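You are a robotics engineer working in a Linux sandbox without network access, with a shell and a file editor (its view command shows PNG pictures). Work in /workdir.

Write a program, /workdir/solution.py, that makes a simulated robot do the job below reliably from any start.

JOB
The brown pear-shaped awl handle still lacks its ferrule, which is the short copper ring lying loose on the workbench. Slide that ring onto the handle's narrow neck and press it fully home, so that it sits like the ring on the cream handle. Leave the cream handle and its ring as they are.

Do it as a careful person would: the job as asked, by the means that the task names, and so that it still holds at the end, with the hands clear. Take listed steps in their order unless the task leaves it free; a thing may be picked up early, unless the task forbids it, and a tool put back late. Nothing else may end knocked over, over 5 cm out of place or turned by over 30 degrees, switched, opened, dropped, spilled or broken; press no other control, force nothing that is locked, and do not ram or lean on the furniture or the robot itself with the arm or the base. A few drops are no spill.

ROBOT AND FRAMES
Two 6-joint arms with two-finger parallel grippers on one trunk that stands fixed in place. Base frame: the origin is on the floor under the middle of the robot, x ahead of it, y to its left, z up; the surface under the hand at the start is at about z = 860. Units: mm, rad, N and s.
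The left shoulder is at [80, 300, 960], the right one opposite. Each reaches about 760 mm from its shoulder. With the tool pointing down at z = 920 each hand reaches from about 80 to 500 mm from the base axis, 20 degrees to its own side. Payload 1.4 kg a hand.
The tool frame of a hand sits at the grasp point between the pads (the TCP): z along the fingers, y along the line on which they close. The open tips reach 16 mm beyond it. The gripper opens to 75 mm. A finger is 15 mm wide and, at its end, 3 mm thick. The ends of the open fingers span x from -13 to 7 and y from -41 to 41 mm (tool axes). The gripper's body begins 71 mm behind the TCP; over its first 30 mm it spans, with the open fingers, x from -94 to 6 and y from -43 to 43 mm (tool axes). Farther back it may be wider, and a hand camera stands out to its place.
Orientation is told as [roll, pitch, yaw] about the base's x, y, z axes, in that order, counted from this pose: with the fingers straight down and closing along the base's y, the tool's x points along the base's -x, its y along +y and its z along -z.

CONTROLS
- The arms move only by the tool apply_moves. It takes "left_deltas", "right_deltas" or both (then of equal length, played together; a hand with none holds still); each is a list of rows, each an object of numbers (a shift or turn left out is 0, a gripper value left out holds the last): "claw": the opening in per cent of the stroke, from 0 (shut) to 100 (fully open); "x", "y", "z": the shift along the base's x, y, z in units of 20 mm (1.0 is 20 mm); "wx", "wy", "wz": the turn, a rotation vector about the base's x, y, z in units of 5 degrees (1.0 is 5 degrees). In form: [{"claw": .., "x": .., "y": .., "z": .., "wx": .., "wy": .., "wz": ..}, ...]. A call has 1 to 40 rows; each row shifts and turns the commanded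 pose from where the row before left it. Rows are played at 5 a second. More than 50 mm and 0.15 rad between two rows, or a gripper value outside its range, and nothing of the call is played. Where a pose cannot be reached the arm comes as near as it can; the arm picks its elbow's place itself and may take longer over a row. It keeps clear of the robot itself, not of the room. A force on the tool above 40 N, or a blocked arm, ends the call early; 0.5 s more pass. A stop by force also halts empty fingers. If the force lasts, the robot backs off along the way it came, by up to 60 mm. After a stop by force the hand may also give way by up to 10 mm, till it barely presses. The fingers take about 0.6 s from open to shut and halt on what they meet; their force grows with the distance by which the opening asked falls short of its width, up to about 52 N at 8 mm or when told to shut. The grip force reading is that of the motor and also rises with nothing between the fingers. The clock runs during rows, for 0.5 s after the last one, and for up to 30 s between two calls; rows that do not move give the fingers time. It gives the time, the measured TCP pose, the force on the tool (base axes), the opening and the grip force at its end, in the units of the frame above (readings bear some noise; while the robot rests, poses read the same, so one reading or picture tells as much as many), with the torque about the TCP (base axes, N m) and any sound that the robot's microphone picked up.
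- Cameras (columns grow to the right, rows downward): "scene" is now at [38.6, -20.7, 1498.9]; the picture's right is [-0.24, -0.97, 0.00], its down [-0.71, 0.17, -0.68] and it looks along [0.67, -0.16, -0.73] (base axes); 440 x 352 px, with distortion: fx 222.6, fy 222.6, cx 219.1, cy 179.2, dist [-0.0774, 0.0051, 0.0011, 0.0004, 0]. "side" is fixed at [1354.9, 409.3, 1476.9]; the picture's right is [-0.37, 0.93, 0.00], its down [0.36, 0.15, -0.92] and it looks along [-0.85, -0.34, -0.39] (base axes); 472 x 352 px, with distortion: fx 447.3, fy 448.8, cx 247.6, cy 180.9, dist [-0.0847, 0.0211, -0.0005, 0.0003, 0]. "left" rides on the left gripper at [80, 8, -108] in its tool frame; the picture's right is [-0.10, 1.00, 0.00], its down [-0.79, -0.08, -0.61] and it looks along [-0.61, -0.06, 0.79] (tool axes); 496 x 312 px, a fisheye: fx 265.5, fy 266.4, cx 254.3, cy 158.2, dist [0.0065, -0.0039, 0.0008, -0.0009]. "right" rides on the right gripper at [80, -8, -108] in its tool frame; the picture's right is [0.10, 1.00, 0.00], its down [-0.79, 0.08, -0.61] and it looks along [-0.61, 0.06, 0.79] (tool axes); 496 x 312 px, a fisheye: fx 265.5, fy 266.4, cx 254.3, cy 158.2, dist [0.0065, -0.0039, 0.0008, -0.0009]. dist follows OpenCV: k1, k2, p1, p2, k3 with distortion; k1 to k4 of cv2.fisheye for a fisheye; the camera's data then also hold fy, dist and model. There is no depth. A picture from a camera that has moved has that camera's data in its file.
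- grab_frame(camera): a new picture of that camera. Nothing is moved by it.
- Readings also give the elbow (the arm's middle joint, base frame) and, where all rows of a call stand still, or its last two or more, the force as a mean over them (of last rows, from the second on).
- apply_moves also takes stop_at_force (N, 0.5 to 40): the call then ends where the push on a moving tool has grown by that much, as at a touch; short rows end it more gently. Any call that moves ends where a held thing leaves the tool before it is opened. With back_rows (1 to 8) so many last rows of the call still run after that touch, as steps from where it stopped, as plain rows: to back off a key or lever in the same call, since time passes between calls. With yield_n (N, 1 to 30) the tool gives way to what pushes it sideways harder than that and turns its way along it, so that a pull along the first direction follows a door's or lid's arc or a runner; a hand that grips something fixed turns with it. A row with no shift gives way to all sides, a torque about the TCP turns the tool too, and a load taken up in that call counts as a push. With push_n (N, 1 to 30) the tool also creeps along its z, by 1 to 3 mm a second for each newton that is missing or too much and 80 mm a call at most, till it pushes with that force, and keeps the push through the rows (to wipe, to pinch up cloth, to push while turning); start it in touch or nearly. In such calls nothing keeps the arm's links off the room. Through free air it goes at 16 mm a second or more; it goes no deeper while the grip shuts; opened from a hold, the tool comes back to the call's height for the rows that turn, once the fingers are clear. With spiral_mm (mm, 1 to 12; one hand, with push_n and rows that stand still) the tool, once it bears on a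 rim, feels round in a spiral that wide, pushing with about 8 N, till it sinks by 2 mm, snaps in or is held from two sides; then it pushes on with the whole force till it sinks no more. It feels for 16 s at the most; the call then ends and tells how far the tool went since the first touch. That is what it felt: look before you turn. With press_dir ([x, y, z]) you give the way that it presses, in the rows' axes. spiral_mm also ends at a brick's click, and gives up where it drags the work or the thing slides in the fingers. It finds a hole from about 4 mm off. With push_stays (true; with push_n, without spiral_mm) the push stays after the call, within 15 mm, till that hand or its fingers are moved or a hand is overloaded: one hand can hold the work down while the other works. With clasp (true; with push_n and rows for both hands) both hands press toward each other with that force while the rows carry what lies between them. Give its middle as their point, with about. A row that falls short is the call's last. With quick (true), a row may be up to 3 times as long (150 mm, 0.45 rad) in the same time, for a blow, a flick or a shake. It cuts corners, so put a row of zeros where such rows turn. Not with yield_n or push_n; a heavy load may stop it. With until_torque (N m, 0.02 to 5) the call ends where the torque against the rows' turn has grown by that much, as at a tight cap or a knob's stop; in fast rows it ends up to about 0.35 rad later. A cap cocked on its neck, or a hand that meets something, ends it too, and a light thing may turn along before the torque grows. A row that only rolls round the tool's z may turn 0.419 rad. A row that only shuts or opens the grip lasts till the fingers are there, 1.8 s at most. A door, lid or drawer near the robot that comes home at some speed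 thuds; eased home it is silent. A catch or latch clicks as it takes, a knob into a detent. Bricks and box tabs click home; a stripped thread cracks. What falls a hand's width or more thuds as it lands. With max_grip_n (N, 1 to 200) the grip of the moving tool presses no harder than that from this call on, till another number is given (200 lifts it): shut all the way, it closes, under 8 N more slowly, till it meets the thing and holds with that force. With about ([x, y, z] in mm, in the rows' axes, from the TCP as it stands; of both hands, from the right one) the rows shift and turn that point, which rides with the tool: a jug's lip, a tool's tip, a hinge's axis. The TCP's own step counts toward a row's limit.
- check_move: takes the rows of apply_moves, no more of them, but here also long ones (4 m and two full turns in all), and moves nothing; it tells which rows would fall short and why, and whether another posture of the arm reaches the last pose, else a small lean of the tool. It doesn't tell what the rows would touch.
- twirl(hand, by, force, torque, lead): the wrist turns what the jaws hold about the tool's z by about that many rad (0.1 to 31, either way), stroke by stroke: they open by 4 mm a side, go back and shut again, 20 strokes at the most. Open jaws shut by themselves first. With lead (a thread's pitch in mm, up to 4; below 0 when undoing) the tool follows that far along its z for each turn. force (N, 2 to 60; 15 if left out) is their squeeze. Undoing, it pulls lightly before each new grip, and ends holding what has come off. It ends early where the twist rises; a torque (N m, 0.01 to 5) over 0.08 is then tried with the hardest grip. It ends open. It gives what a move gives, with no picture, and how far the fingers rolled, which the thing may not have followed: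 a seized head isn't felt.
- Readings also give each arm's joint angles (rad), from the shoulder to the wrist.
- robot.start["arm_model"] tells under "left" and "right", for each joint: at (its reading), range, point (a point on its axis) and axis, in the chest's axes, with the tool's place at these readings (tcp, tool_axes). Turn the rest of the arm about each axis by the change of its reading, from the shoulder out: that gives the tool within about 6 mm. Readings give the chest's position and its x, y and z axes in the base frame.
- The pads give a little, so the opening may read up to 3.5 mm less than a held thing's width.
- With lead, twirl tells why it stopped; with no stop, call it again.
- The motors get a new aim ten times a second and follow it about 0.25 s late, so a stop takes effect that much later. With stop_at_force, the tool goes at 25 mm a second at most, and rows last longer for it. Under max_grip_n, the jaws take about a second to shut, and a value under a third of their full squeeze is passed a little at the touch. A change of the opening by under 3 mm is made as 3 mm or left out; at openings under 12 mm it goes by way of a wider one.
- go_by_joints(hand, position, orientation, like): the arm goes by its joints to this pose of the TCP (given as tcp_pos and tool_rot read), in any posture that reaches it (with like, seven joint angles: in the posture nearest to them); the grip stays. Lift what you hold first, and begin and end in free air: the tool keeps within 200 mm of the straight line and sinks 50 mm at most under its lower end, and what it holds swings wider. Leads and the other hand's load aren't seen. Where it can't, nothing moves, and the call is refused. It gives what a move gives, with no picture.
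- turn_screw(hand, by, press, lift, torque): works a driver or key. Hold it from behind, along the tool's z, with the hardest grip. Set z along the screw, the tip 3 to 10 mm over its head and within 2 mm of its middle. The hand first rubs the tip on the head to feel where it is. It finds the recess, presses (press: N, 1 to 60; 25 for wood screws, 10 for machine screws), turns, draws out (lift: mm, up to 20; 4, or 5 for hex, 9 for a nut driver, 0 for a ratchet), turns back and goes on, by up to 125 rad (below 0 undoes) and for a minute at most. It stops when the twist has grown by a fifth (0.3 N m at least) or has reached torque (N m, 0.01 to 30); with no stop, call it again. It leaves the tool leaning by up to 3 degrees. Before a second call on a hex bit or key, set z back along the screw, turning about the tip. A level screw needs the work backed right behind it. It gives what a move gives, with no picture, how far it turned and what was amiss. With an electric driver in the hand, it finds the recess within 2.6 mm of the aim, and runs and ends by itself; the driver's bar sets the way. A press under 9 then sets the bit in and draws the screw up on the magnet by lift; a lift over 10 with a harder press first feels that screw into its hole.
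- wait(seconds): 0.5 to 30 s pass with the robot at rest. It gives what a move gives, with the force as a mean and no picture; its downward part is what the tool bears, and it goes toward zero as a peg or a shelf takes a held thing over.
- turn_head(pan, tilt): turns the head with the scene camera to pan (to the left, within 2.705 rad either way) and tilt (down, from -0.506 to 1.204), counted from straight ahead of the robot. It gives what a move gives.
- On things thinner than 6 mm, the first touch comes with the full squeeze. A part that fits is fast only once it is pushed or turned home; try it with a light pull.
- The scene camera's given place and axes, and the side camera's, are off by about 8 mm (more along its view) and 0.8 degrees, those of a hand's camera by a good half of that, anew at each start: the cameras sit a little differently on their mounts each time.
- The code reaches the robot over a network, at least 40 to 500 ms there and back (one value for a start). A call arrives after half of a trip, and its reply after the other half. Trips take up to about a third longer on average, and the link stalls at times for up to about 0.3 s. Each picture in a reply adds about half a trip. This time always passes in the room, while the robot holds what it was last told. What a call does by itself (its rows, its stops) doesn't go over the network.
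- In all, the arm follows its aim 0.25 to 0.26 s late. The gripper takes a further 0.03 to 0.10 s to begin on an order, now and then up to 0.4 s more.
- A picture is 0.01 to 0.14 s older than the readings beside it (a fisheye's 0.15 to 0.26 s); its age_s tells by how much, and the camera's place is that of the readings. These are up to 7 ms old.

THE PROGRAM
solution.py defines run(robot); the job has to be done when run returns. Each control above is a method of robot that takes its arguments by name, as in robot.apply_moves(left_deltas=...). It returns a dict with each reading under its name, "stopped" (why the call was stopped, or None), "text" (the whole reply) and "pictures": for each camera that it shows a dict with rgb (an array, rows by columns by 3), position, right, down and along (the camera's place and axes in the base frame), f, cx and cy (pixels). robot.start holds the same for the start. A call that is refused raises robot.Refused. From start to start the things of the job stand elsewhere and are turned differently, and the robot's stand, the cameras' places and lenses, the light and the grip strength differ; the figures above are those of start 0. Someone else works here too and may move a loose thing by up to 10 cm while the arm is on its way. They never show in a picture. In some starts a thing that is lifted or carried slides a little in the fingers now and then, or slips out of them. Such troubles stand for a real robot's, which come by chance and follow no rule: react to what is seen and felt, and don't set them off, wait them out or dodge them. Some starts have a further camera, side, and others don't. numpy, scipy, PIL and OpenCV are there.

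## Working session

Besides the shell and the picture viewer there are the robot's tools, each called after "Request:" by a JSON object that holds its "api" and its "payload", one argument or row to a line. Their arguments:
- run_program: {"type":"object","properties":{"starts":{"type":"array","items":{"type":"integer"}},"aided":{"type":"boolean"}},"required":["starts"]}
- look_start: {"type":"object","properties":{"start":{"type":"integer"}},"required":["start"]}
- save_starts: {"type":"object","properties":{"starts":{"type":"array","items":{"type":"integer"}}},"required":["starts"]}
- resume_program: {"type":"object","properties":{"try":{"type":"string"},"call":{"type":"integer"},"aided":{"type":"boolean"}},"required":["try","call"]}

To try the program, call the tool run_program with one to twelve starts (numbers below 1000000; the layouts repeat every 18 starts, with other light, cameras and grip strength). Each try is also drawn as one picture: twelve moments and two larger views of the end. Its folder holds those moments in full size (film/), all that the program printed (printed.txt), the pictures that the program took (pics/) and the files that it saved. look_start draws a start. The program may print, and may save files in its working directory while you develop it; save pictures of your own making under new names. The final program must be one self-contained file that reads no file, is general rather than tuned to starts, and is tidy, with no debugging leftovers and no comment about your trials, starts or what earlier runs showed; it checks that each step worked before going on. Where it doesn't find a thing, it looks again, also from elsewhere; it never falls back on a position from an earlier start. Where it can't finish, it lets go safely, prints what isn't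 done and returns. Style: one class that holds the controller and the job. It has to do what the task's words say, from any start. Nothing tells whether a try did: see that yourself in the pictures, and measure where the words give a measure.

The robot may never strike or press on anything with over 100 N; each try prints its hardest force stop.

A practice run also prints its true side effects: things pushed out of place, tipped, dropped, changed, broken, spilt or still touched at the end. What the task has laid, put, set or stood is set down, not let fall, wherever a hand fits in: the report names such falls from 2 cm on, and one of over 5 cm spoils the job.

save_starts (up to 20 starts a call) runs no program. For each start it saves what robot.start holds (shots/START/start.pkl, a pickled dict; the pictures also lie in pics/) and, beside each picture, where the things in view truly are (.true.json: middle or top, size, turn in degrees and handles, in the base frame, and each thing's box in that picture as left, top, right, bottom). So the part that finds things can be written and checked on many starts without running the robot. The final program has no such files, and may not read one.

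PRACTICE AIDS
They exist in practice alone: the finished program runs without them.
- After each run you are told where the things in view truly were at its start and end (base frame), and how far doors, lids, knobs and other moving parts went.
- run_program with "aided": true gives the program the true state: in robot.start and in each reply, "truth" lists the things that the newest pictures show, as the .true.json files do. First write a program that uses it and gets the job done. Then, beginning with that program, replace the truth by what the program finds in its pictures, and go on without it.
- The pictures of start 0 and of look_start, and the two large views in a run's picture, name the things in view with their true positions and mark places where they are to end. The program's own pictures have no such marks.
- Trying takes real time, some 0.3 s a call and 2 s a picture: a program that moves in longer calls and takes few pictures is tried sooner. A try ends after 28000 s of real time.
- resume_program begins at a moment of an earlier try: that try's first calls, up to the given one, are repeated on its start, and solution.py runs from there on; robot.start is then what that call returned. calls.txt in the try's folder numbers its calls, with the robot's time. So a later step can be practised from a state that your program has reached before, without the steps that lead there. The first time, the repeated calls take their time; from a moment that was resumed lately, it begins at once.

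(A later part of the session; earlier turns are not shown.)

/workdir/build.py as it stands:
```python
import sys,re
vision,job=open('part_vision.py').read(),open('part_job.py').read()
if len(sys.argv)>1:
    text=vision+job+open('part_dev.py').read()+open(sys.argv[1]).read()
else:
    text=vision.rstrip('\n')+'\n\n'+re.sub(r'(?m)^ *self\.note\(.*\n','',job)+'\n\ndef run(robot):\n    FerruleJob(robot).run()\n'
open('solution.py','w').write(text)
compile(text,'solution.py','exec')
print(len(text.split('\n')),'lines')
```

```bash
cd /workdir && wc -l part_vision.py part_job.py part_dev.py build.py && cat part_job.py
```

```text
  471 part_vision.py
  847 part_job.py
   90 part_dev.py
    9 build.py
 1417 total

# ---------------------------------------------------------------- the robot

HANDS = ("right", "left")
JOINTS = [0, 1, 3, 4, 5, 6]
STIFFNESS = np.array([80e3, 80e3, 80e3, 10e3, 10e3, 10e3])  # of the joints, N mm / rad
SLACK = np.array([4.5, 13, 9, 7, 5.5, 5]) / 1000            # lead that overcomes their friction, rad
FLEX = 0.07                                                 # give of the links beside that of the joints
STOP_PUSH = 3.0                                             # what is left of a hard push that was stopped
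FINGERS_DOWN = np.diag([-1.0, 1.0, -1.0])
TIP = np.array([6.2, 0.0, 15.9])                            # lowest corner of a tilted finger, tool axes
FINGER = [(16, -5, 1.5), (4, -13.5, 4.1), (-11, -24, 6.7),  # sections of a finger: z, least x, thickness
          (-26, -34, 12.8), (-41, -45, 19.2), (-62, -60, 29)]
STROKE = 75.0

# Distances from the shoulder: the farthest grips, and where the wrist can still press straight down.
RING_REACH, HANDLE_REACH, PRESS_REACH, WORK_RADIUS = 670, 735, 545, 505
PARKED, LOOKOUTS = -0.35, (0.0, -0.35, 0.3)                 # swings of a raised arm toward the middle, rad
FAR = 130.0                                                 # from where a hand closes in on a part
FLATTEST = 69.0                                             # tilt at which the camera just clears the bench
CLEARANCE = 10.0                                            # of the carried handle over the bench
HOVER = np.array([-4.5, 0, 5])                              # the ring from the neck's end: out, left, up
HOOKS = ((8, 4), (9, 6), (7, 3), (10, 4), (6, 5), (8, 8))   # the ring's lean in degrees, and its drag
RIM_Z = TOP_Z + 1.5                                         # of a ring that is on the neck but not home
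RIM_GAP = 11.3                                              # the opening at which both tips bear on the rim
TOUCH = 3                                                   # the push with which they try it


class FerruleJob:
    """Drives the two soft arms by their cameras and fits the ferrule."""

    def __init__(self, robot):
        self.robot = robot
        self.reading = robot.start
        chest, chest_axes = np.array(robot.start["chest position"]), np.array(robot.start["chest axes"])
        self.arm = {}
        for hand in HANDS:
            model = robot.start["arm_model"][hand]
            self.arm[hand] = {
                "at": np.array(model["at"])[JOINTS],
                "range": np.array(model["range"])[JOINTS],
                "axes": unit(np.array(model["axis"])[JOINTS] @ chest_axes),
                "points": np.array(model["point"])[JOINTS] @ chest_axes + chest,
                "tcp": np.array(model["tcp"]) @ chest_axes + chest,
                "tool": Rot.from_matrix((np.array(model["tool_axes"]) @ chest_axes).T).as_matrix()}
        self.aim = {hand: self.angles(hand) for hand in HANDS}  # the command, as joint angles
        self.doubt = {hand: 1.0 for hand in HANDS}              # its variance, beside that of one move
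        self.mount = {}                                         # the hands' cameras, in tool axes
        self.plumb = {hand: UP for hand in HANDS}               # the vertical as read, in bearings
        self.fitter, self.helper = HANDS
        self.held = None      # the ring's pose in the fitter's tool axes
        self.spot = None      # where the ring was first picked up
        self.misses = []      # where a ring was seen from afar but not from near
        self.handle = None    # where the handle was last seen or stood
        self.home = None      # where the handle stood before it was carried
        self.carrier = None   # and the hand that took it from there
        self.ring_on = False
        self.offered = False  # whether the ring has been brought to the neck
        self.rims = []        # where its rim has been seen or felt there
        self.snapped = False

    # ------------------------------------------------------------ kinematics

    def forward(self, hand, angles):
        """Tool position, rotation and Jacobian at the joint angles."""
        arm = self.arm[hand]
        rotation, shift, axes, points = np.eye(3), np.zeros(3), [], []
        for axis, point, angle in zip(arm["axes"], arm["points"], angles - arm["at"]):
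            axes.append(rotation @ axis)
            points.append(rotation @ point + shift)
            joint = turn(axis * angle)
            shift, rotation = shift + rotation @ (point - joint @ point), rotation @ joint
        position = rotation @ arm["tcp"] + shift
        return position, rotation @ arm["tool"], np.hstack([np.cross(axes, position - points), axes]).T

    def inverse(self, hand, position, rotation, angles):
        """The joint angles nearest to a tool pose, and by how much they miss it."""
        weight = np.array([1, 1, 1, 200, 200, 200])
        for _ in range(40):
            at, turned, jacobian = self.forward(hand, angles)
            miss = np.r_[position - at, turn_between(turned, rotation)] * weight
            if np.linalg.norm(miss) < 1e-3:
                break
            jacobian = jacobian * weight[:, None]
            step = np.linalg.solve(jacobian.T @ jacobian + 50 * np.eye(6), jacobian.T @ miss)
            angles = np.clip(angles + step / max(1, np.abs(step).max() / 0.3), *self.arm[hand]["range"].T)
        return angles, np.linalg.norm(miss)

    def pose(self, hand):
        rotation = Rot.from_euler("xyz", self.reading[hand + "_tool_rot"]).as_matrix()
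        return np.array(self.reading[hand + "_tcp_pos"]), rotation @ FINGERS_DOWN

    def angles(self, hand):
        return self.inverse(hand, *self.pose(hand), np.array(self.reading[hand + "_joint angles"])[JOINTS])[0]

    def tips(self, hand):
        position, rotation = self.pose(hand)
        return position + rotation @ TIP

    def opening(self, hand):
        return self.reading[hand + "_grip_width"]

    def radius(self, hand, place):
        return np.linalg.norm((place - self.arm[hand]["points"][0])[..., :2], axis=-1)

    def bearings(self, hand, place, up=UP):
        """The ways out from the shoulder, to the left and up at a place."""
        left = unit(np.cross(up, (place - self.arm[hand]["points"][0]) * [1, 1, 0]))
        return np.array([np.cross(left, up), left, up])

    def posture(self, hand, place, tilt, up=UP):
        """The tool's rotation with the fingers tilted outward from straight down by so many degrees."""
        return self.bearings(hand, place, up).T @ turn([0, -np.radians(tilt), 0]) @ FINGERS_DOWN

    def least_tilt(self, hand, place, tilts, up=UP, spare=20):
        """The first of the tilts with which the hand reaches a place with some to spare, or the last."""
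        beyond = place + spare * self.bearings(hand, place)[0]
        for tilt in tilts:
            if self.inverse(hand, beyond, self.posture(hand, place, tilt, up), self.arm[hand]["at"])[1] < 0.5:
                return tilt
        return tilts[-1]

    # ------------------------------------------------------------ motion

    def play(self, hand, aims, opening=None):
        """Lead the commanded pose through joint aims. Tells whether that ran to its end."""
        poses = [self.forward(hand, q)[:2] for q in (self.aim[hand], *aims)]
        rows = []
        for (start, before), (end, after) in zip(poses, poses[1:]):
            step = np.r_[(end - start) / 20, np.degrees(turn_between(before, after)) / 5]
            parts = int(max(np.linalg.norm(step[:3]) / 2.4, np.linalg.norm(step[3:]) / 1.6)) + 1
            rows += [dict(zip(("x", "y", "z", "wx", "wy", "wz"), (step / parts).tolist()))] * parts
        rows.append({"x": 0})
        if opening is not None:
            rows[0] = dict(rows[0], claw=100 * opening / STROKE)
        for first in range(0, len(rows), 40):
            self.reading = self.robot.apply_moves(**{hand + "_deltas": rows[first:first + 40]})
            self.snapped |= "snap" in self.reading["text"]
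            if self.reading["stopped"]:
                self.aim[hand], self.doubt[hand] = self.angles(hand), 10.0
                return False
        self.aim[hand] = aims[-1]
        return True

    def grip(self, hand, opening):
        self.reading = self.robot.apply_moves(**{hand + "_deltas": [{"claw": 100 * opening / STROKE}, {"x": 0}]})

    def load(self, hand, angles, up=UP):
        """The lead of the joints that makes the tool press down with one newton."""
        return -up @ self.forward(hand, angles)[2][:3] / STIFFNESS

    def move(self, hand, position, rotation=None, opening=None, push=0.0, touching=False, pace=30):
        """Go straight to a pose, each joint led by its slack, pressing down with push on the way."""
        start, before = self.pose(hand)
        swing = np.zeros(3) if rotation is None else turn_between(before, rotation)
        count = int(max(np.linalg.norm(position - start), 300 * np.linalg.norm(swing)) / pace) + 2
        shares = np.linspace(0, 1, count + 1)
        shares -= 0.1 * np.sin(2 * np.pi * shares)
        path = [self.angles(hand)]
        for share in shares[1:]:
            path.append(self.inverse(hand, start + share * (position - start), turn(share * swing) @ before, path[-1])[0])
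        ways = np.diff(path, axis=0) / np.diff(shares)[:, None]
        ways = np.vstack([ways, ways[-1]])
        aims = [q + SLACK * np.tanh(way / 0.002) + push * self.load(hand, q) for q, way in zip(path, ways)]
        if not self.play(hand, aims, opening):
            return False
        self.doubt[hand] += 0.01 + np.linalg.norm(position - start) / 600
        if not touching:
            now = self.angles(hand)
            moved = (np.abs(ways[-1]) > 0.004) & (np.abs(now - path[0]) > 0.002)
            self.doubt[hand] /= 1 + self.doubt[hand]
            self.aim[hand] = self.aim[hand] - self.doubt[hand] * moved * (path[-1] - now)
        return True

    def shift(self, hand, step, **options):
        return self.move(hand, self.pose(hand)[0] + step, **options)

    def back_off(self, hand, distance):
        """Draw the fingers back along themselves."""
        self.shift(hand, -distance * self.pose(hand)[1][:, 2])

    def nudge(self, hand, way, distances):
        """Lead the joints a way with just enough to start them, and on by each of some distances."""
        angles = self.angles(hand)
        rate = np.linalg.solve(self.forward(hand, angles)[2], np.r_[way, 0, 0, 0])
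        for distance in distances:
            self.play(hand, [angles + SLACK * np.tanh(rate / 0.0005) + distance * rate])
            yield self.pose(hand)[0]

    def clear(self, hand):
        """Lift the hand above all that stands on the bench."""
        position = self.pose(hand)[0]
        rise = BENCH_Z + TOP_Z + 50 - position[2]
        if rise > 0:
            self.shift(hand, [-0.4 * rise, 0, rise] @ self.bearings(hand, position))

    def raise_arm(self, hand, swing=PARKED):
        """Hold the hand high and near its shoulder, from where it overlooks the bench."""
        azimuth = (0.4 + swing) * (1 if hand == "right" else -1)
        place = self.arm[hand]["points"][0] + 400 * np.array([np.cos(azimuth), np.sin(azimuth), 0])
        place[2] = BENCH_Z + 220
        self.clear(hand)
        if np.linalg.norm(place - self.pose(hand)[0]) > 25:
            self.move(hand, place, self.posture(hand, place, 24), STROKE, pace=40)

    # ------------------------------------------------------------ seeing

    def picture(self, hand):
        pic = self.robot.grab_frame(camera=hand)["pictures"][hand]
        return dict(pic, image=pic["rgb"].astype(np.float32))

    def calibrate(self, hand):
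        """Measure how the hand's camera sits, against its nearly shut and its open fingers."""
        pics, openings = [], []
        for opening in (14.0, STROKE):
            self.grip(hand, opening)
            pic, (position, rotation) = self.picture(hand), self.pose(hand)
            pics.append({**pic, **moved(pic, rotation.T, -position @ rotation)})
            openings.append(self.opening(hand))
        self.mount[hand] = fit_mount(pics, openings)

    def look(self, hand):
        """A picture from the hand's camera, with its border, the gripper and a held ring masked."""
        position, rotation = self.pose(hand)
        pic = {**self.picture(hand), **moved(self.mount[hand], rotation, position)}
        pic["mask"] = np.ones(pic["image"].shape[:2], np.float32)
        pic["mask"][4:int(project(pic, position + rotation @ [-47, 0, -44])[1]), 4:-4] = 0
        for side in (1, -1):
            for sections in zip(FINGER, FINGER[1:]):
                corners = [[x, side * (self.opening(hand) / 2 + y), z] for z, back, thickness in sections
                           for x, y in ((back, 0), (6.8, 0), (6.8, thickness))]
                cover(pic, position + corners @ rotation.T)
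        if self.holds_ring(hand):
            self.measure_held_ring(pic, hand)
            ring, axis = self.ring_in_hand(hand)
            angle = np.arange(12)[:, None] * np.pi / 6
            across, along = axes_seen(pic, ring, axis)[2:]
            circle = ring + (RING_R + 0.3) * (np.cos(angle) * across + np.sin(angle) * along)
            cover(pic, np.vstack([circle, circle + RING_H * axis]))
        return pic

    def holds_ring(self, hand):
        return hand == self.fitter and self.held is not None and 12 < self.opening(hand) < 17.5

    def holds_handle(self):
        return 15 < self.opening(self.helper) < 26

    def ring_in_hand(self, hand):
        position, rotation = self.pose(hand)
        return position + rotation @ self.held[0], rotation @ self.held[1]

    def measure_held_ring(self, pic, hand):
        """Follow the ring if it has slid in the fingers."""
        position, rotation = self.pose(hand)
        foot, axis = self.ring_in_hand(hand)
        tops = cone(pic, foot + RING_H * axis, 3.5, 0.4, (1,))
        likeliest = tops[ring_score(pic, tops, axis).argmax()] - RING_H * axis
        guesses = [foot, likeliest] if np.linalg.norm(likeliest - foot) > 1.0 else [foot]
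        fits = [fit_ring(pic, guess, axis, doubt=(0.05, 2.0)) for guess in guesses]
        foot, axis, quality, _ = max(fits, key=lambda fit: fit[2])
        change = (foot - position) @ rotation - self.held[0]
        self.note("held", (foot - position) @ rotation, axis @ rotation, quality)
        if quality > 0.85 and abs(change[1] + self.held[0][1]) < 3:
            share = 0.4 if np.linalg.norm(change) < 1.5 else 1.0
            self.held = (self.held[0] + change * [share, 0.2, share],
                         unit(self.held[1] + 0.4 * (axis @ rotation * [1, 0, 1] - self.held[1])))

    def see_ring(self, pic, foot, up, degrees, felt=False):
        """The pose of a ring that stands within some degrees of where it is expected, or None.
        Its distance is kept if it has been felt, or if its size would change that too much."""
< truncated lines 277-541 >
...elf.back_off(hand, 100)
        self.handle = foot + (position - start) * [1, 1, 0]
        seen = self.see_handle(self.look(hand), self.handle, up, 8.0)
        return seen is not None and np.linalg.norm((seen[0] - goal)[:2]) < 22

    def bring_handle(self, goal):
        """Stand the handle at the goal, taking it anew as often as needed. Tells whether it is there."""
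        for k in range(6):
            found = self.take_handle(goal) if self.radius(self.helper, self.handle) < HANDLE_REACH else None
            if found is None and k > 0:  # the hand with the ring may be in the way
                self.lay_ring_down()
                self.raise_arm(self.fitter)
            if found is None and not self.find_handle():
                break
            if found is not None and self.carry_handle(*found, goal):
                return True
        return False

    # ------------------------------------------------------------ fitting the ring

    def slide_on(self):
        """Hook the leaning ring's low edge on the neck, then right it so that it drops on.
        Gives the handle's foot once the ring is on the neck, or None."""
        hand = self.fitter
        top = self.handle * [1, 1, 0] + (BENCH_Z + TOP_Z) * UP
        up = self.plumb[hand] @ self.bearings(hand, top)
        ways = self.bearings(hand, top, up)
        farther = 2.0  # than the camera judges the handle to be; the ring's touch on the neck tells more

        def bring(place, lean, **options):
            rotation = self.posture(hand, top, self.ring_tilt() + lean, up)
            self.move(hand, place - rotation @ self.held[0], rotation, **options)

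        def offset(end):
            return ways @ (self.ring_in_hand(hand)[0] - end)

        def neck_end(degrees=0.0, doubt=0.5):
            pic = self.look(hand)
            sight = unit(top - pic["position"])
            seen = self.see_handle(pic, top - farther * sight - TOP_Z * up, up, degrees, doubt)
            if seen is None or not self.holds_ring(hand):
                raise LookupError
            return seen[0] + TOP_Z * seen[1] + farther * sight

        try:
            ring = self.ring_in_hand(hand)[0]
            rise = max(0, top[2] + 35 - ring[2])
            self.carry_ring(ring + [-0.8 * rise, 0, rise] @ self.bearings(hand, ring))
            bring(top + [-65, 0, 45] @ ways, 0, pace=20)
            top = neck_end(15.0)
            ways = self.bearings(hand, top, up)
            bring(top + [-35, 0, 28] @ ways, 0, pace=20)
            top = neck_end(5.0)
            bring(top + [-12, 0, 14] @ ways, 0, pace=15)
            top = upright = neck_end(3.0)
            bring(top + [-10, 0, 12] @ ways, HOOKS[0][0], pace=15)
            top = neck_end(3.0)
            righting = upright - top
            self.note("righting", ways @ righting)
            for lean, drag in 2 * HOOKS:
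                for k in range(5):
                    bring(top + HOVER @ ways, lean, pace=10)
                    top = neck_end()
                    self.note("at", offset(top))
                    if np.all(np.abs(offset(top) - HOVER) < [2, 1.6 + 0.2 * k, 3.5]):
                        break
                aside = offset(top)[1]
                bring(top + [HOVER[0], aside, -2.2] @ ways, lean, touching=True, pace=4)
                bring(top + [drag, aside, -1.2] @ ways, lean, touching=True, pace=3)
                self.note("dragged", offset(top))
                start = self.pose(hand)[0]
                for position in self.nudge(hand, up, np.arange(-1.6, 4, 0.45)):
                    if (position - start) @ up > 0.25:
                        break
                self.note("eased", offset(top))
                angles = self.angles(hand)
                load = self.load(hand, angles, up)
                self.play(hand, [angles + SLACK * np.tanh(load / 0.001) + k * load for k in (0.5, 1.0, 1.5)])
                self.note("pushed", offset(top))
                bring(top + righting - 4 * up, -4, push=1.5, touching=True, pace=10)
                end = neck_end(3.0, 2.0)
                self.note("righted", offset(end), lean, drag)
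                if -9 < offset(end)[2] < -4:
                    bring(end - 11 * up, 0, push=2.0, touching=True, pace=6)
                    end = neck_end(3.0, 2.0)
                    self.note("deeper", offset(end))
                if offset(end)[2] < -6 and np.hypot(*offset(end)[:2]) < 5:
                    return end - TOP_Z * up
                if offset(end)[2] > -6:
                    farther = np.clip(farther - 1.7 * (offset(end)[2] - 1.0), -8, 13)
                    self.note("farther", farther)
                self.shift(hand, (8 - offset(end)[2]) * up, touching=True, pace=8)
                bring(top + [-8, 0, 9] @ ways, lean, pace=15)
                top = neck_end(3.0)
            self.back_off(hand, 40)
            self.lay_ring_down()
        except LookupError:
            pass
        return None

    def ring_on_neck(self):
        """Look from near whether a ring that left the fingers has stayed on the neck."""
        hand = self.fitter
        top = self.handle * [1, 1, 0] + (BENCH_Z + TOP_Z) * UP
        self.clear(hand)
        self.move(hand, top + [-55, 0, 45] @ self.bearings(hand, top), self.posture(hand, top, 34), STROKE)
        pic = self.look(hand)
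        seen = self.see_handle(pic, top - TOP_Z * UP, UP, 15.0)
        if seen is None or not wears_ring(pic, *seen):
            return False
        self.handle = seen[0]
        return True

    # ------------------------------------------------------------ pressing the ring

    def hover(self, up, height):
        """Hold the nearly shut fingertips so high over the ring on the neck and measure it again.
        Gives the neck's recess in it, or None if they are not both seen."""
        hand = self.fitter
        rim, ways = self.handle + RIM_Z * up, self.bearings(hand, self.handle, up)
        rotation = self.posture(hand, rim, self.least_tilt(hand, rim + 30 * UP, range(22, 50, 2), spare=35), up)
        if self.opening(hand) > 14:
            self.move(hand, rim + [-15, 0, 40] @ ways - rotation @ TIP, rotation)
            self.grip(hand, RIM_GAP)
        self.move(hand, rim + height * up - rotation @ TIP, rotation, pace=15)
        pic = self.look(hand)
        seen = self.see_handle(pic, self.handle, up, 8.0 if height > 10 else 3.0, 0.5)
        ring = seen and wears_ring(pic, *seen) and fit_rim(pic, seen[0] + RIM_Z * seen[1], up)
        self.note("rim", ring)
        if not ring:
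            return None
        self.rims.append(ring[0])
        self.handle = level_with(pic, ring[0], np.mean(self.rims, 0), up) - RIM_Z * up
        return ring[1]

    def stand_over_ring(self, up):
        """Bring the fingertips just over the rim. Gives their offset from its middle, or None."""
        hand = self.fitter
        for height in (9, 4, 4, 4, 4, 4):
            if self.hover(up, height) is None:
                return None
            miss = self.bearings(hand, self.handle, up) @ (self.tips(hand) - self.handle) - RIM_Z * UP
            self.note("over", miss)
            if miss[2] < 7 and abs(miss[0]) < 1.5 and abs(miss[1]) < 0.7:
                break
        return miss

    def offset_on_rim(self, up):
        """How far out and to the left of the rim's middle the fingertips bear on it, or None.
        As they touch it, their height tells its distance far better than its size does."""
        hand = self.fitter
        pic, tips = self.look(hand), self.tips(hand)
        ring = fit_rim(pic, tips, up)
        if ring is None:
            return None
        self.rims = 20 * [level_with(pic, ring[0], tips, up)]
        return self.bearings(hand, tips, up)[:2] @ (tips - self.rims[0])

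    def press(self, miss, up, force, window):
        """Stand the fingertips lightly on the rim. If they bear within a window round its middle,
        press straight down, leading each joint by what it gives. Gives their offset there, or None
        if they slid off."""
        hand = self.fitter
        ways = self.bearings(hand, self.handle, up)
        self.shift(hand, [-miss[0], 0, -miss[2] - 1.5] @ ways, touching=True, pace=4)
        start, rotation = self.pose(hand)
        angles = self.angles(hand)
        jacobian, load = self.forward(hand, angles)[2], self.load(hand, angles, up)
        aim, now, offset = angles + SLACK * np.tanh(load / 0.001), 0, None
        forces = [TOUCH, 8, 13, force, 13, 5, 0]
        while forces:
            then = forces.pop(0)
            drift = (start + FLEX * now * jacobian[:3] @ load - self.pose(hand)[0]) * [1, 1, 0]
            drift *= max(0, 1 - 2.0 / (np.linalg.norm(drift) + 1e-6))
            change = (1 + FLEX) * (then - now) * load + 0.7 * np.linalg.solve(jacobian, np.r_[drift, 0, 0, 0])
            parts = 3 + abs(then - now) // 4
            if not self.play(hand, [aim + change * (k + 1) / parts for k in range(parts)]):
                self.aim[hand] = self.aim[hand] + STOP_PUSH * load
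                break
            aim, now = aim + change, then
            self.note("press", now, self.bearings(hand, start, up) @ (self.pose(hand)[0] - start))
            if (start - self.pose(hand)[0]) @ up > 4 + now * (0.45 if now < 15 else 0.9):
                offset = None
            elif now == TOUCH:
                offset = self.offset_on_rim(up)
                self.note("landed", offset)
            if offset is None or np.any(np.abs(offset) > window):
                forces = [less for less in (13, 5, 0) if less < now]
        self.move(hand, start + 12 * up, rotation, pace=8)
        return offset

    # ------------------------------------------------------------ the job
    # Each step gives what held it up, or None.

    def locate_handle(self):
        if self.holds_ring(self.fitter):
            self.hold_ring_aside()
            if self.find_handle():
                return None
        self.lay_ring_down()
        self.raise_arm(self.fitter)
        return None if self.find_handle() else "the brown handle was not found standing"

    def strain(self, fitter, helper, ring):
        """By how much a share of the work overtaxes the hands' reach or the room between them."""
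        return max(self.radius(fitter, ring) - RING_REACH + 20, self.radius(helper, self.handle) - HANDLE_REACH,
                   110 - self.beside(fitter, ring)[1])

    def fetch_ring(self):
        """Find the ring, share the work out between the hands and pick the ring up."""
        self.raise_arm(self.helper)
        if self.holds_ring(self.fitter):
            return None
        if self.offered and not self.ring_on and self.radius(self.fitter, self.handle) < PRESS_REACH + 60:
            self.ring_on = self.ring_on_neck()
        if self.ring_on:
            return None
        ring, seer = self.search(self.find_rings, self.fitter)
        if ring is None:
            return "the loose ring was not found"
        self.fitter, self.helper = min(HANDS, HANDS[::-1], key=lambda hands: self.strain(*hands, ring))
        self.raise_arm(self.helper)
        if seer != self.fitter:
            ring = self.search(self.find_rings, self.fitter)[0]
            self.raise_arm(self.helper)
        if ring is None or self.radius(self.fitter, ring) > RING_REACH + 20:
            return "the ring is out of reach"
        return None if self.take_ring(ring) else "the ring was not picked up"

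    def fetch_handle(self):
        """Have the helper stand the handle where the fitter can work on it."""
        goal = self.work_place(self.spot)
        if np.linalg.norm((goal - self.handle)[:2]) < 30:
            return None
        if self.holds_ring(self.fitter):
            self.hold_ring_aside()
        brought = self.bring_handle(goal)
        self.raise_arm(self.helper)
        return None if brought else "the handle was not brought within reach"

    def put_ring_on(self):
        hand = self.fitter
        if self.ring_on:
            return None
        if not self.holds_ring(hand):
            return "the ring slipped from the fingers"
        self.offered, self.snapped = True, False
        foot = self.slide_on()
        if foot is None:
            self.shift(hand, 20 * UP, touching=True, pace=8)
            self.back_off(hand, 40)
            return "the ring did not go onto the neck"
        self.play(hand, [self.angles(hand)])
        self.grip(hand, 32)
        self.back_off(hand, 40)
        self.held, self.handle, self.ring_on = None, foot, True
        return None

    def press_home(self):
        """Press the ring down, harder each time, till it is heard to snap home."""
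        up = self.plumb[self.fitter] @ self.bearings(self.fitter, self.handle)
        self.rims, forces = [], [26, 31, 36]
        for k in range(12):
            recess = self.hover(up, 20)
            self.note("recess", recess or 0)
            if recess is None or self.snapped or not forces:
                break
            miss = self.stand_over_ring(up)
            window = np.array([2.0, 0.9]) * (1 + 0.1 * k)
            offset = None if miss is None else self.press(miss, up, forces[0], window)
            if offset is None:
                self.rims = []
            elif np.all(np.abs(offset) <= window):
                forces.pop(0)
        self.ring_on = recess is not None
        if not self.ring_on:
            return "the ring was not seen on the standing handle"
        return None if self.snapped or recess < 0.7 else "the ring was not pressed home"

    def fit_ferrule(self):
        """Go through the steps, and after a setback take them up again from what is found."""
        for hand in HANDS:
            self.raise_arm(hand)
            self.calibrate(hand)
        for _ in range(8):
            trouble = (self.locate_handle() or self.fetch_ring() or self.fetch_handle()
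                       or self.put_ring_on() or self.press_home())
            self.note("trouble", trouble)
            if trouble is None:
                break
        return trouble

    def return_handle(self):
        self.lay_ring_down()
        for hand in HANDS:
            self.raise_arm(hand)
        if self.home is None:
            return None
        if self.carrier != self.helper:
            self.fitter, self.helper = self.helper, self.fitter
        return None if self.bring_handle(self.home) else "the handle does not stand in its place"

    def run(self):
        try:
            troubles = [self.fit_ferrule(), self.return_handle()]
        except self.robot.Refused as refusal:
            troubles = [f"the robot refused a call ({refusal})"]
            self.lay_ring_down()
            if self.holds_handle():
                self.set_down(self.helper, self.pose(self.helper)[0], STROKE)
        for hand in HANDS:
            self.raise_arm(hand)
        print(f"Not done: {'; '.join(filter(None, troubles))}." if any(troubles) else "The ring is pressed home.")
```

```bash
cd /workdir && sed -n 274,545p part_job.py
```

```text
        tops = tops[~hidden(pic, tops)]
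        best, found = 0.84, None
        for place, score in peaks(unit(tops - pic["position"]) * distance, ring_score(pic, tops, up), 3, 5):
            if score < 0.03 or best > 0.955:
                break
            guess = pic["position"] + 0.92 * place - RING_H * up  # from too near, it shrinks onto the outline
            foot, axis = fit_ring(pic, guess, up, rounds=5)[:2]
            foot, axis, quality, _ = fit_ring(pic, foot + RING_H / 2 * (axis - up), up)
            self.note("ring", foot, axis, quality, score)
            if quality > best and abs(foot[2] - BENCH_Z) < 45 and axis[2] > np.cos(np.radians(16)):
                best, found = quality, (foot, axis)
        if found is not None:
            sight = found[0] + RING_H * found[1] - pic["position"]
            self.note("size", np.linalg.norm(sight) - distance)
            if felt or abs(np.linalg.norm(sight) - distance) > degrees ** 2 / 2:
                foot = pic["position"] + unit(sight) * distance - RING_H * up
                found = fit_ring(pic, foot, up, doubt=(0.05, 1.5))[:2]
                self.note("kept", found[0], np.degrees(found[1][:2]))
        return found

    def neck(self):
        return RING_R if self.ring_on else NECK_R

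    def see_handle(self, pic, foot, up, degrees, doubt=4.0):
        """The pose of the handle if it stands within some degrees of where it is expected, or None."""
        def fit(guess, rough=True):
            place, axis, quality = fit_handle(pic, guess, up, self.neck(), doubt, rough)
            return place, axis, quality - max(0, mottle(pic, place, axis) - 0.06)

        fits = [fit(foot)]
        if degrees > 2:
            feet = cone(pic, foot + 40 * up, degrees, 2.0, (0.87, 1, 1.15)) - 40 * up
            fits += [fit(guess) for guess, _ in peaks(feet, handle_score(pic, feet, up), 3, 12)]
        if max(quality for _, _, quality in fits) < 0.22:  # before wood of its own colour only its edges show
            feet = cone(pic, foot + 40 * up, max(degrees, 1.5), 1 + degrees / 10, (0.94, 1, 1.06)) - 40 * up
            fits += [fit(guess, False) for guess, _ in peaks(feet, outline_score(pic, feet, up, self.neck()), 4, 8)]
        foot, axis, quality = max(fits, key=lambda fit: fit[2])
        self.note("handle", foot, axis, quality)
        return (foot, axis) if quality > 0.145 else None

    def within_reach(self, places, reach):
        return np.minimum(*(self.radius(hand, places) for hand in HANDS)) < reach

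    def find_rings(self, pic):
        """Feet of what may be the loose ring, each with a merit: hopeless below 0, sure above 1."""
        tops = level(pic, BENCH_Z + RING_H, 0.7)
        tops = tops[~hidden(pic, tops) & self.within_reach(tops, RING_REACH + 40)]
        for top, score in peaks(tops, ring_score(pic, tops, UP), 4, 30):
            foot, _, quality, _ = fit_ring(pic, top - RING_H * UP, UP, rounds=6)
            merit = (score - 0.1 - max(0, 0.9 - quality) - 0.01 * max(0, abs(foot[2] - BENCH_Z) - 30)) / 0.32
            self.note("ring?", foot, score, quality, merit)
            yield merit / (1 + sum(np.linalg.norm(foot - miss) < 40 for miss in self.misses)), foot

    def find_handles(self, pic):
        """Feet of what may be the brown handle, each with a merit: hopeless below 0, sure above 1."""
        feet = level(pic, BENCH_Z + 40, 2.5) - 40 * UP
        feet = feet[~hidden(pic, feet + 30 * UP) & self.within_reach(feet, HANDLE_REACH + 60)]
        for place, score in peaks(feet, handle_score(pic, feet, UP), 6, 40):
            foot, axis, quality = fit_handle(pic, place, UP, self.neck(), 2.0)
            doubts = 1.5 * max(0, 0.08 - brownness(pic, foot, axis)) + 0.005 * max(0, abs(foot[2] - BENCH_Z) - 30)
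            self.note("handle?", foot, score, quality, brownness(pic, foot, axis), (quality + score - doubts - 0.15) / 0.14)
            if self.within_reach(foot, HANDLE_REACH + 20):
                yield (quality + score - doubts - 0.15) / 0.14, foot

    def search(self, find, first):
        """Look over the bench from one place after another, with the first hand and then the
        other if that is free, till a find is sure. Gives the best find and the hand that saw it."""
        best, found = 0.0, (None, None)
        for hand in [first] + [hand for hand in HANDS if hand != first and not self.holds_ring(hand)]:
            for swing in LOOKOUTS:
                self.raise_arm(hand, swing)
                for merit, foot in find(self.look(hand)):
                    if merit > best:
                        best, found = merit, (foot, hand)
                if best > 1:
                    break
            if best < 1 or hand != first:
                self.raise_arm(hand)
            if best > 0.5:
                break
        return found

    def find_handle(self):
        foot = self.search(self.find_handles, self.helper)[0]
        self.handle = self.handle if foot is None else foot
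        return foot is not None

    # ------------------------------------------------------------ picking up and setting down

    def approach(self, hand, see, foot, up, grasp, opening, tolerance, back=FAR):
        """Close in on a part along the fingers from so far back, measuring it at each step. Gives its
        pose, or None if it is lost from sight. grasp(foot, up) is the hand's pose at the part."""
        for k in range(12):
            goal, rotation = grasp(foot, up)
            if not self.move(hand, goal - back * rotation[:, 2], rotation, opening):
                break
            seen = see(self.look(hand), foot, up, 10.0 if back == FAR else 5.0 if back > 22 else 3.0)
            if seen is None:
                break
            foot, up = seen[0], unit(2 * (1 - back / FAR) * up + seen[1])
            position, rotation = self.pose(hand)
            miss = grasp(foot, up)[0] - position
            self.note("miss", self.bearings(hand, foot, up) @ miss)
            if np.linalg.norm(self.bearings(hand, foot, up) @ miss / tolerance) < 1 + 0.04 * k:
                return foot, up
            astray, ahead = np.hypot(*(miss @ rotation)[:2]), miss @ rotation[:, 2]
            back = np.clip(ahead, 45, FAR) if astray > 8 + 0.2 * ahead else 0.0 if ahead < 22 else 0.36 * ahead
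        self.back_off(hand, max(10, 100 - back))
        return None

    def lower(self, hand, place):
        """Lower the hand at a place till it, or what it holds, stands on the bench."""
        rotation = self.pose(hand)[1]
        for _ in range(10):
            height = self.pose(hand)[0][2]
            self.move(hand, np.r_[place[:2], height - 9], rotation, touching=True, pace=5)
            self.note("lowered", self.pose(hand)[0][2] - height, self.pose(hand)[0][2] - place[2])
            if height - self.pose(hand)[0][2] < 3.5:
                break

    def set_down(self, hand, place, opening):
        """Stand what the hand holds on the bench, let go and draw back. Gives where the hand let go."""
        self.lower(hand, place)
        position = self.pose(hand)[0]
        self.shift(hand, 1.0 * UP, touching=True)
        self.grip(hand, opening)
        self.back_off(hand, 100)
        return position

    def work_place(self, ring):
        """Where the handle is to stand for the fitting: where it is if the fitter can press there,
        or else on the bare bench where the ring lay, as far in as is needed."""
        if self.radius(self.fitter, self.handle) < PRESS_REACH:
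            return self.handle
        inward = np.clip(self.radius(self.fitter, ring) - WORK_RADIUS, 0, 85)
        return ring - inward * self.bearings(self.fitter, ring)[0]

    def feel_ring(self, foot, up):
        """Rest the fingertips on the bench beside the ring: their height tells its distance better
        than its size, which a faint rim or a glare falsifies. Gives its pose, or None."""
        hand = self.fitter
        self.lower(hand, self.pose(hand)[0])
        pic = self.look(hand)
        seen = self.see_ring(pic, foot, up, 5.0)
        if seen is None:
            self.back_off(hand, 100)
            return None
        top = level_with(pic, seen[0] + RING_H * seen[1], self.tips(hand) + RING_H * up, up)
        self.note("felt", self.bearings(hand, foot, up) @ (top - RING_H * up - foot), top - RING_H * up)
        return top - RING_H * up, up

    def take_ring(self, foot):
        """Grip the ring by its upper part, so that its lower end stays free, and lift it."""
        hand = self.fitter
        work = self.work_place(foot if self.spot is None else self.spot)
        least = self.least_tilt(hand, np.r_[work[:2], BENCH_Z + TOP_Z + 22], range(26, 45), spare=35) + 4

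        def grasp(foot, up, offset):
            rotation = self.posture(hand, foot, self.least_tilt(hand, foot + 20 * up, range(least, 50), up, 15), up)
            return foot + offset @ self.bearings(hand, foot, up) - rotation @ TIP, rotation

        over, at = partial(grasp, offset=[-7, 0, 12]), partial(grasp, offset=[-3.2, 0, 4])
        found = self.approach(hand, self.see_ring, foot, UP, over, 38.0, [9, 3, 9])
        for _ in range(3):
            felt = found and self.feel_ring(*found)
            settled = felt is None or np.linalg.norm((felt[0] - found[0])[:2]) < 5
            found = felt and self.approach(hand, partial(self.see_ring, felt=True), *felt, at, 38.0, [2.5, 2.5, 1.6], 0)
            if settled:
                break
        if found is None:
            self.misses.append(foot)
            return False
        foot, up = found
        position, rotation = self.pose(hand)
        self.held = (foot - position) @ rotation * [1, 0, 1], unit(up @ rotation * [1, 0, 1])
        self.plumb[hand] = self.bearings(hand, foot) @ up
        self.spot = foot if self.spot is None else self.spot
        self.grip(hand, 0)
        if not self.holds_ring(hand):
            self.held = None
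            self.grip(hand, 38.0)
        self.shift(hand, 20 * up, pace=10)
        return self.holds_ring(hand)

    def carry_ring(self, place):
        """Bring the held ring upright to a place."""
        hand = self.fitter
        up = self.plumb[hand] @ self.bearings(hand, place)
        rotation = self.posture(hand, place, self.ring_tilt(), up)
        self.move(hand, place - rotation @ self.held[0], rotation, pace=15)

    def ring_tilt(self):
        """The tilt of the fingers at which the held ring is upright."""
        return np.degrees(np.arctan2(-self.held[1][0], -self.held[1][2]))

    def beside(self, hand, spot):
        """Where a hand waits with the ring from a spot, and how far that is from the handle."""
        aside = spot + [-25, 125 if hand == "left" else -125, 0] @ self.bearings(hand, spot)
        return aside, np.linalg.norm((aside - self.handle)[:2])

    def hold_ring_aside(self):
        """Hold the ring low over the bench beside its spot, away from the helper and the handle."""
        hand = self.fitter
        aside, room = self.beside(hand, self.spot)
        if room < 90:
            aside = self.spot
        height = self.ring_in_hand(hand)[0][2]
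        if height > aside[2] + 35:
            self.carry_ring(np.r_[aside[:2], height])
        self.carry_ring(aside + 20 * UP)

    def lay_ring_down(self):
        if self.holds_ring(self.fitter):
            self.hold_ring_aside()
            self.set_down(self.fitter, self.pose(self.fitter)[0], 38.0)
        self.held = None

    def take_handle(self, goal):
        """Grip the handle by its waist, with fingers tilted so that they also reach the goal.
        Gives its pose, or None."""
        hand = self.helper
        farthest = max(self.handle, goal, key=lambda place: self.radius(hand, place))
        tilt = self.least_tilt(hand, np.r_[farthest[:2], BENCH_Z + TOP_Z], range(48, 70, 2), spare=35)

        def grasp(foot, up):
            out = self.bearings(hand, foot)[0]
            allowed = min(tilt, FLATTEST - np.degrees(up @ out))
            return foot + WAIST_Z * up + 3 * out, self.posture(hand, foot, allowed, unit(up - (up @ out) * out))

        found = self.approach(hand, self.see_handle, self.handle, UP, grasp, STROKE, [3.5, 2, 2.5])
        if found is not None:
            self.grip(hand, 0)
            self.note("gripped", self.opening(hand))
            if self.home is None:
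                self.home, self.carrier = found[0], hand
        return found

    def carry_handle(self, foot, up, goal):
        """Carry the gripped handle low and slowly toward the goal, watching it in the fingers, and
        stand it down: there, or as soon as it slides. Tells whether it stands at the goal."""
        hand = self.helper
        start, rotation = self.pose(hand)
        waist, axis, heights = (foot + WAIST_Z * up - start) @ rotation, up @ rotation, []
        way = (goal - foot) * [1, 1, 0]
        for share in np.linspace(0, 1, int(np.linalg.norm(way) / 60) + 2):
            place = start + share * way
            turned = self.bearings(hand, place).T @ self.bearings(hand, start) @ rotation
            if not (self.holds_handle() and self.move(hand, place + CLEARANCE * UP, turned, pace=7)):
                break
            position, turned = self.pose(hand)
            seen = self.see_handle(self.look(hand), position + turned @ (waist - WAIST_Z * axis), turned @ axis, 3.5, 2.0)
            if seen is not None:
                heights.append(seen[0][2] - position[2])
                self.note("carried", heights[-1])
                if heights[-1] < heights[0] - 4:
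                    break
        position = self.pose(hand)[0]
        if self.holds_handle():
            position = self.set_down(hand, place if np.linalg.norm(place - position) < 20 else position, STROKE)
        else:
            self.grip(hand, STROKE)
            self.back_off(hand, 100)
        self.handle = foot + (position - start) * [1, 1, 0]
        seen = self.see_handle(self.look(hand), self.handle, up, 8.0)
        return seen is not None and np.linalg.norm((seen[0] - goal)[:2]) < 22

    def bring_handle(self, goal):
        """Stand the handle at the goal, taking it anew as often as needed. Tells whether it is there."""
        for k in range(6):
            found = self.take_handle(goal) if self.radius(self.helper, self.handle) < HANDLE_REACH else None
            if found is None and k > 0:  # the hand with the ring may be in the way
                self.lay_ring_down()
```

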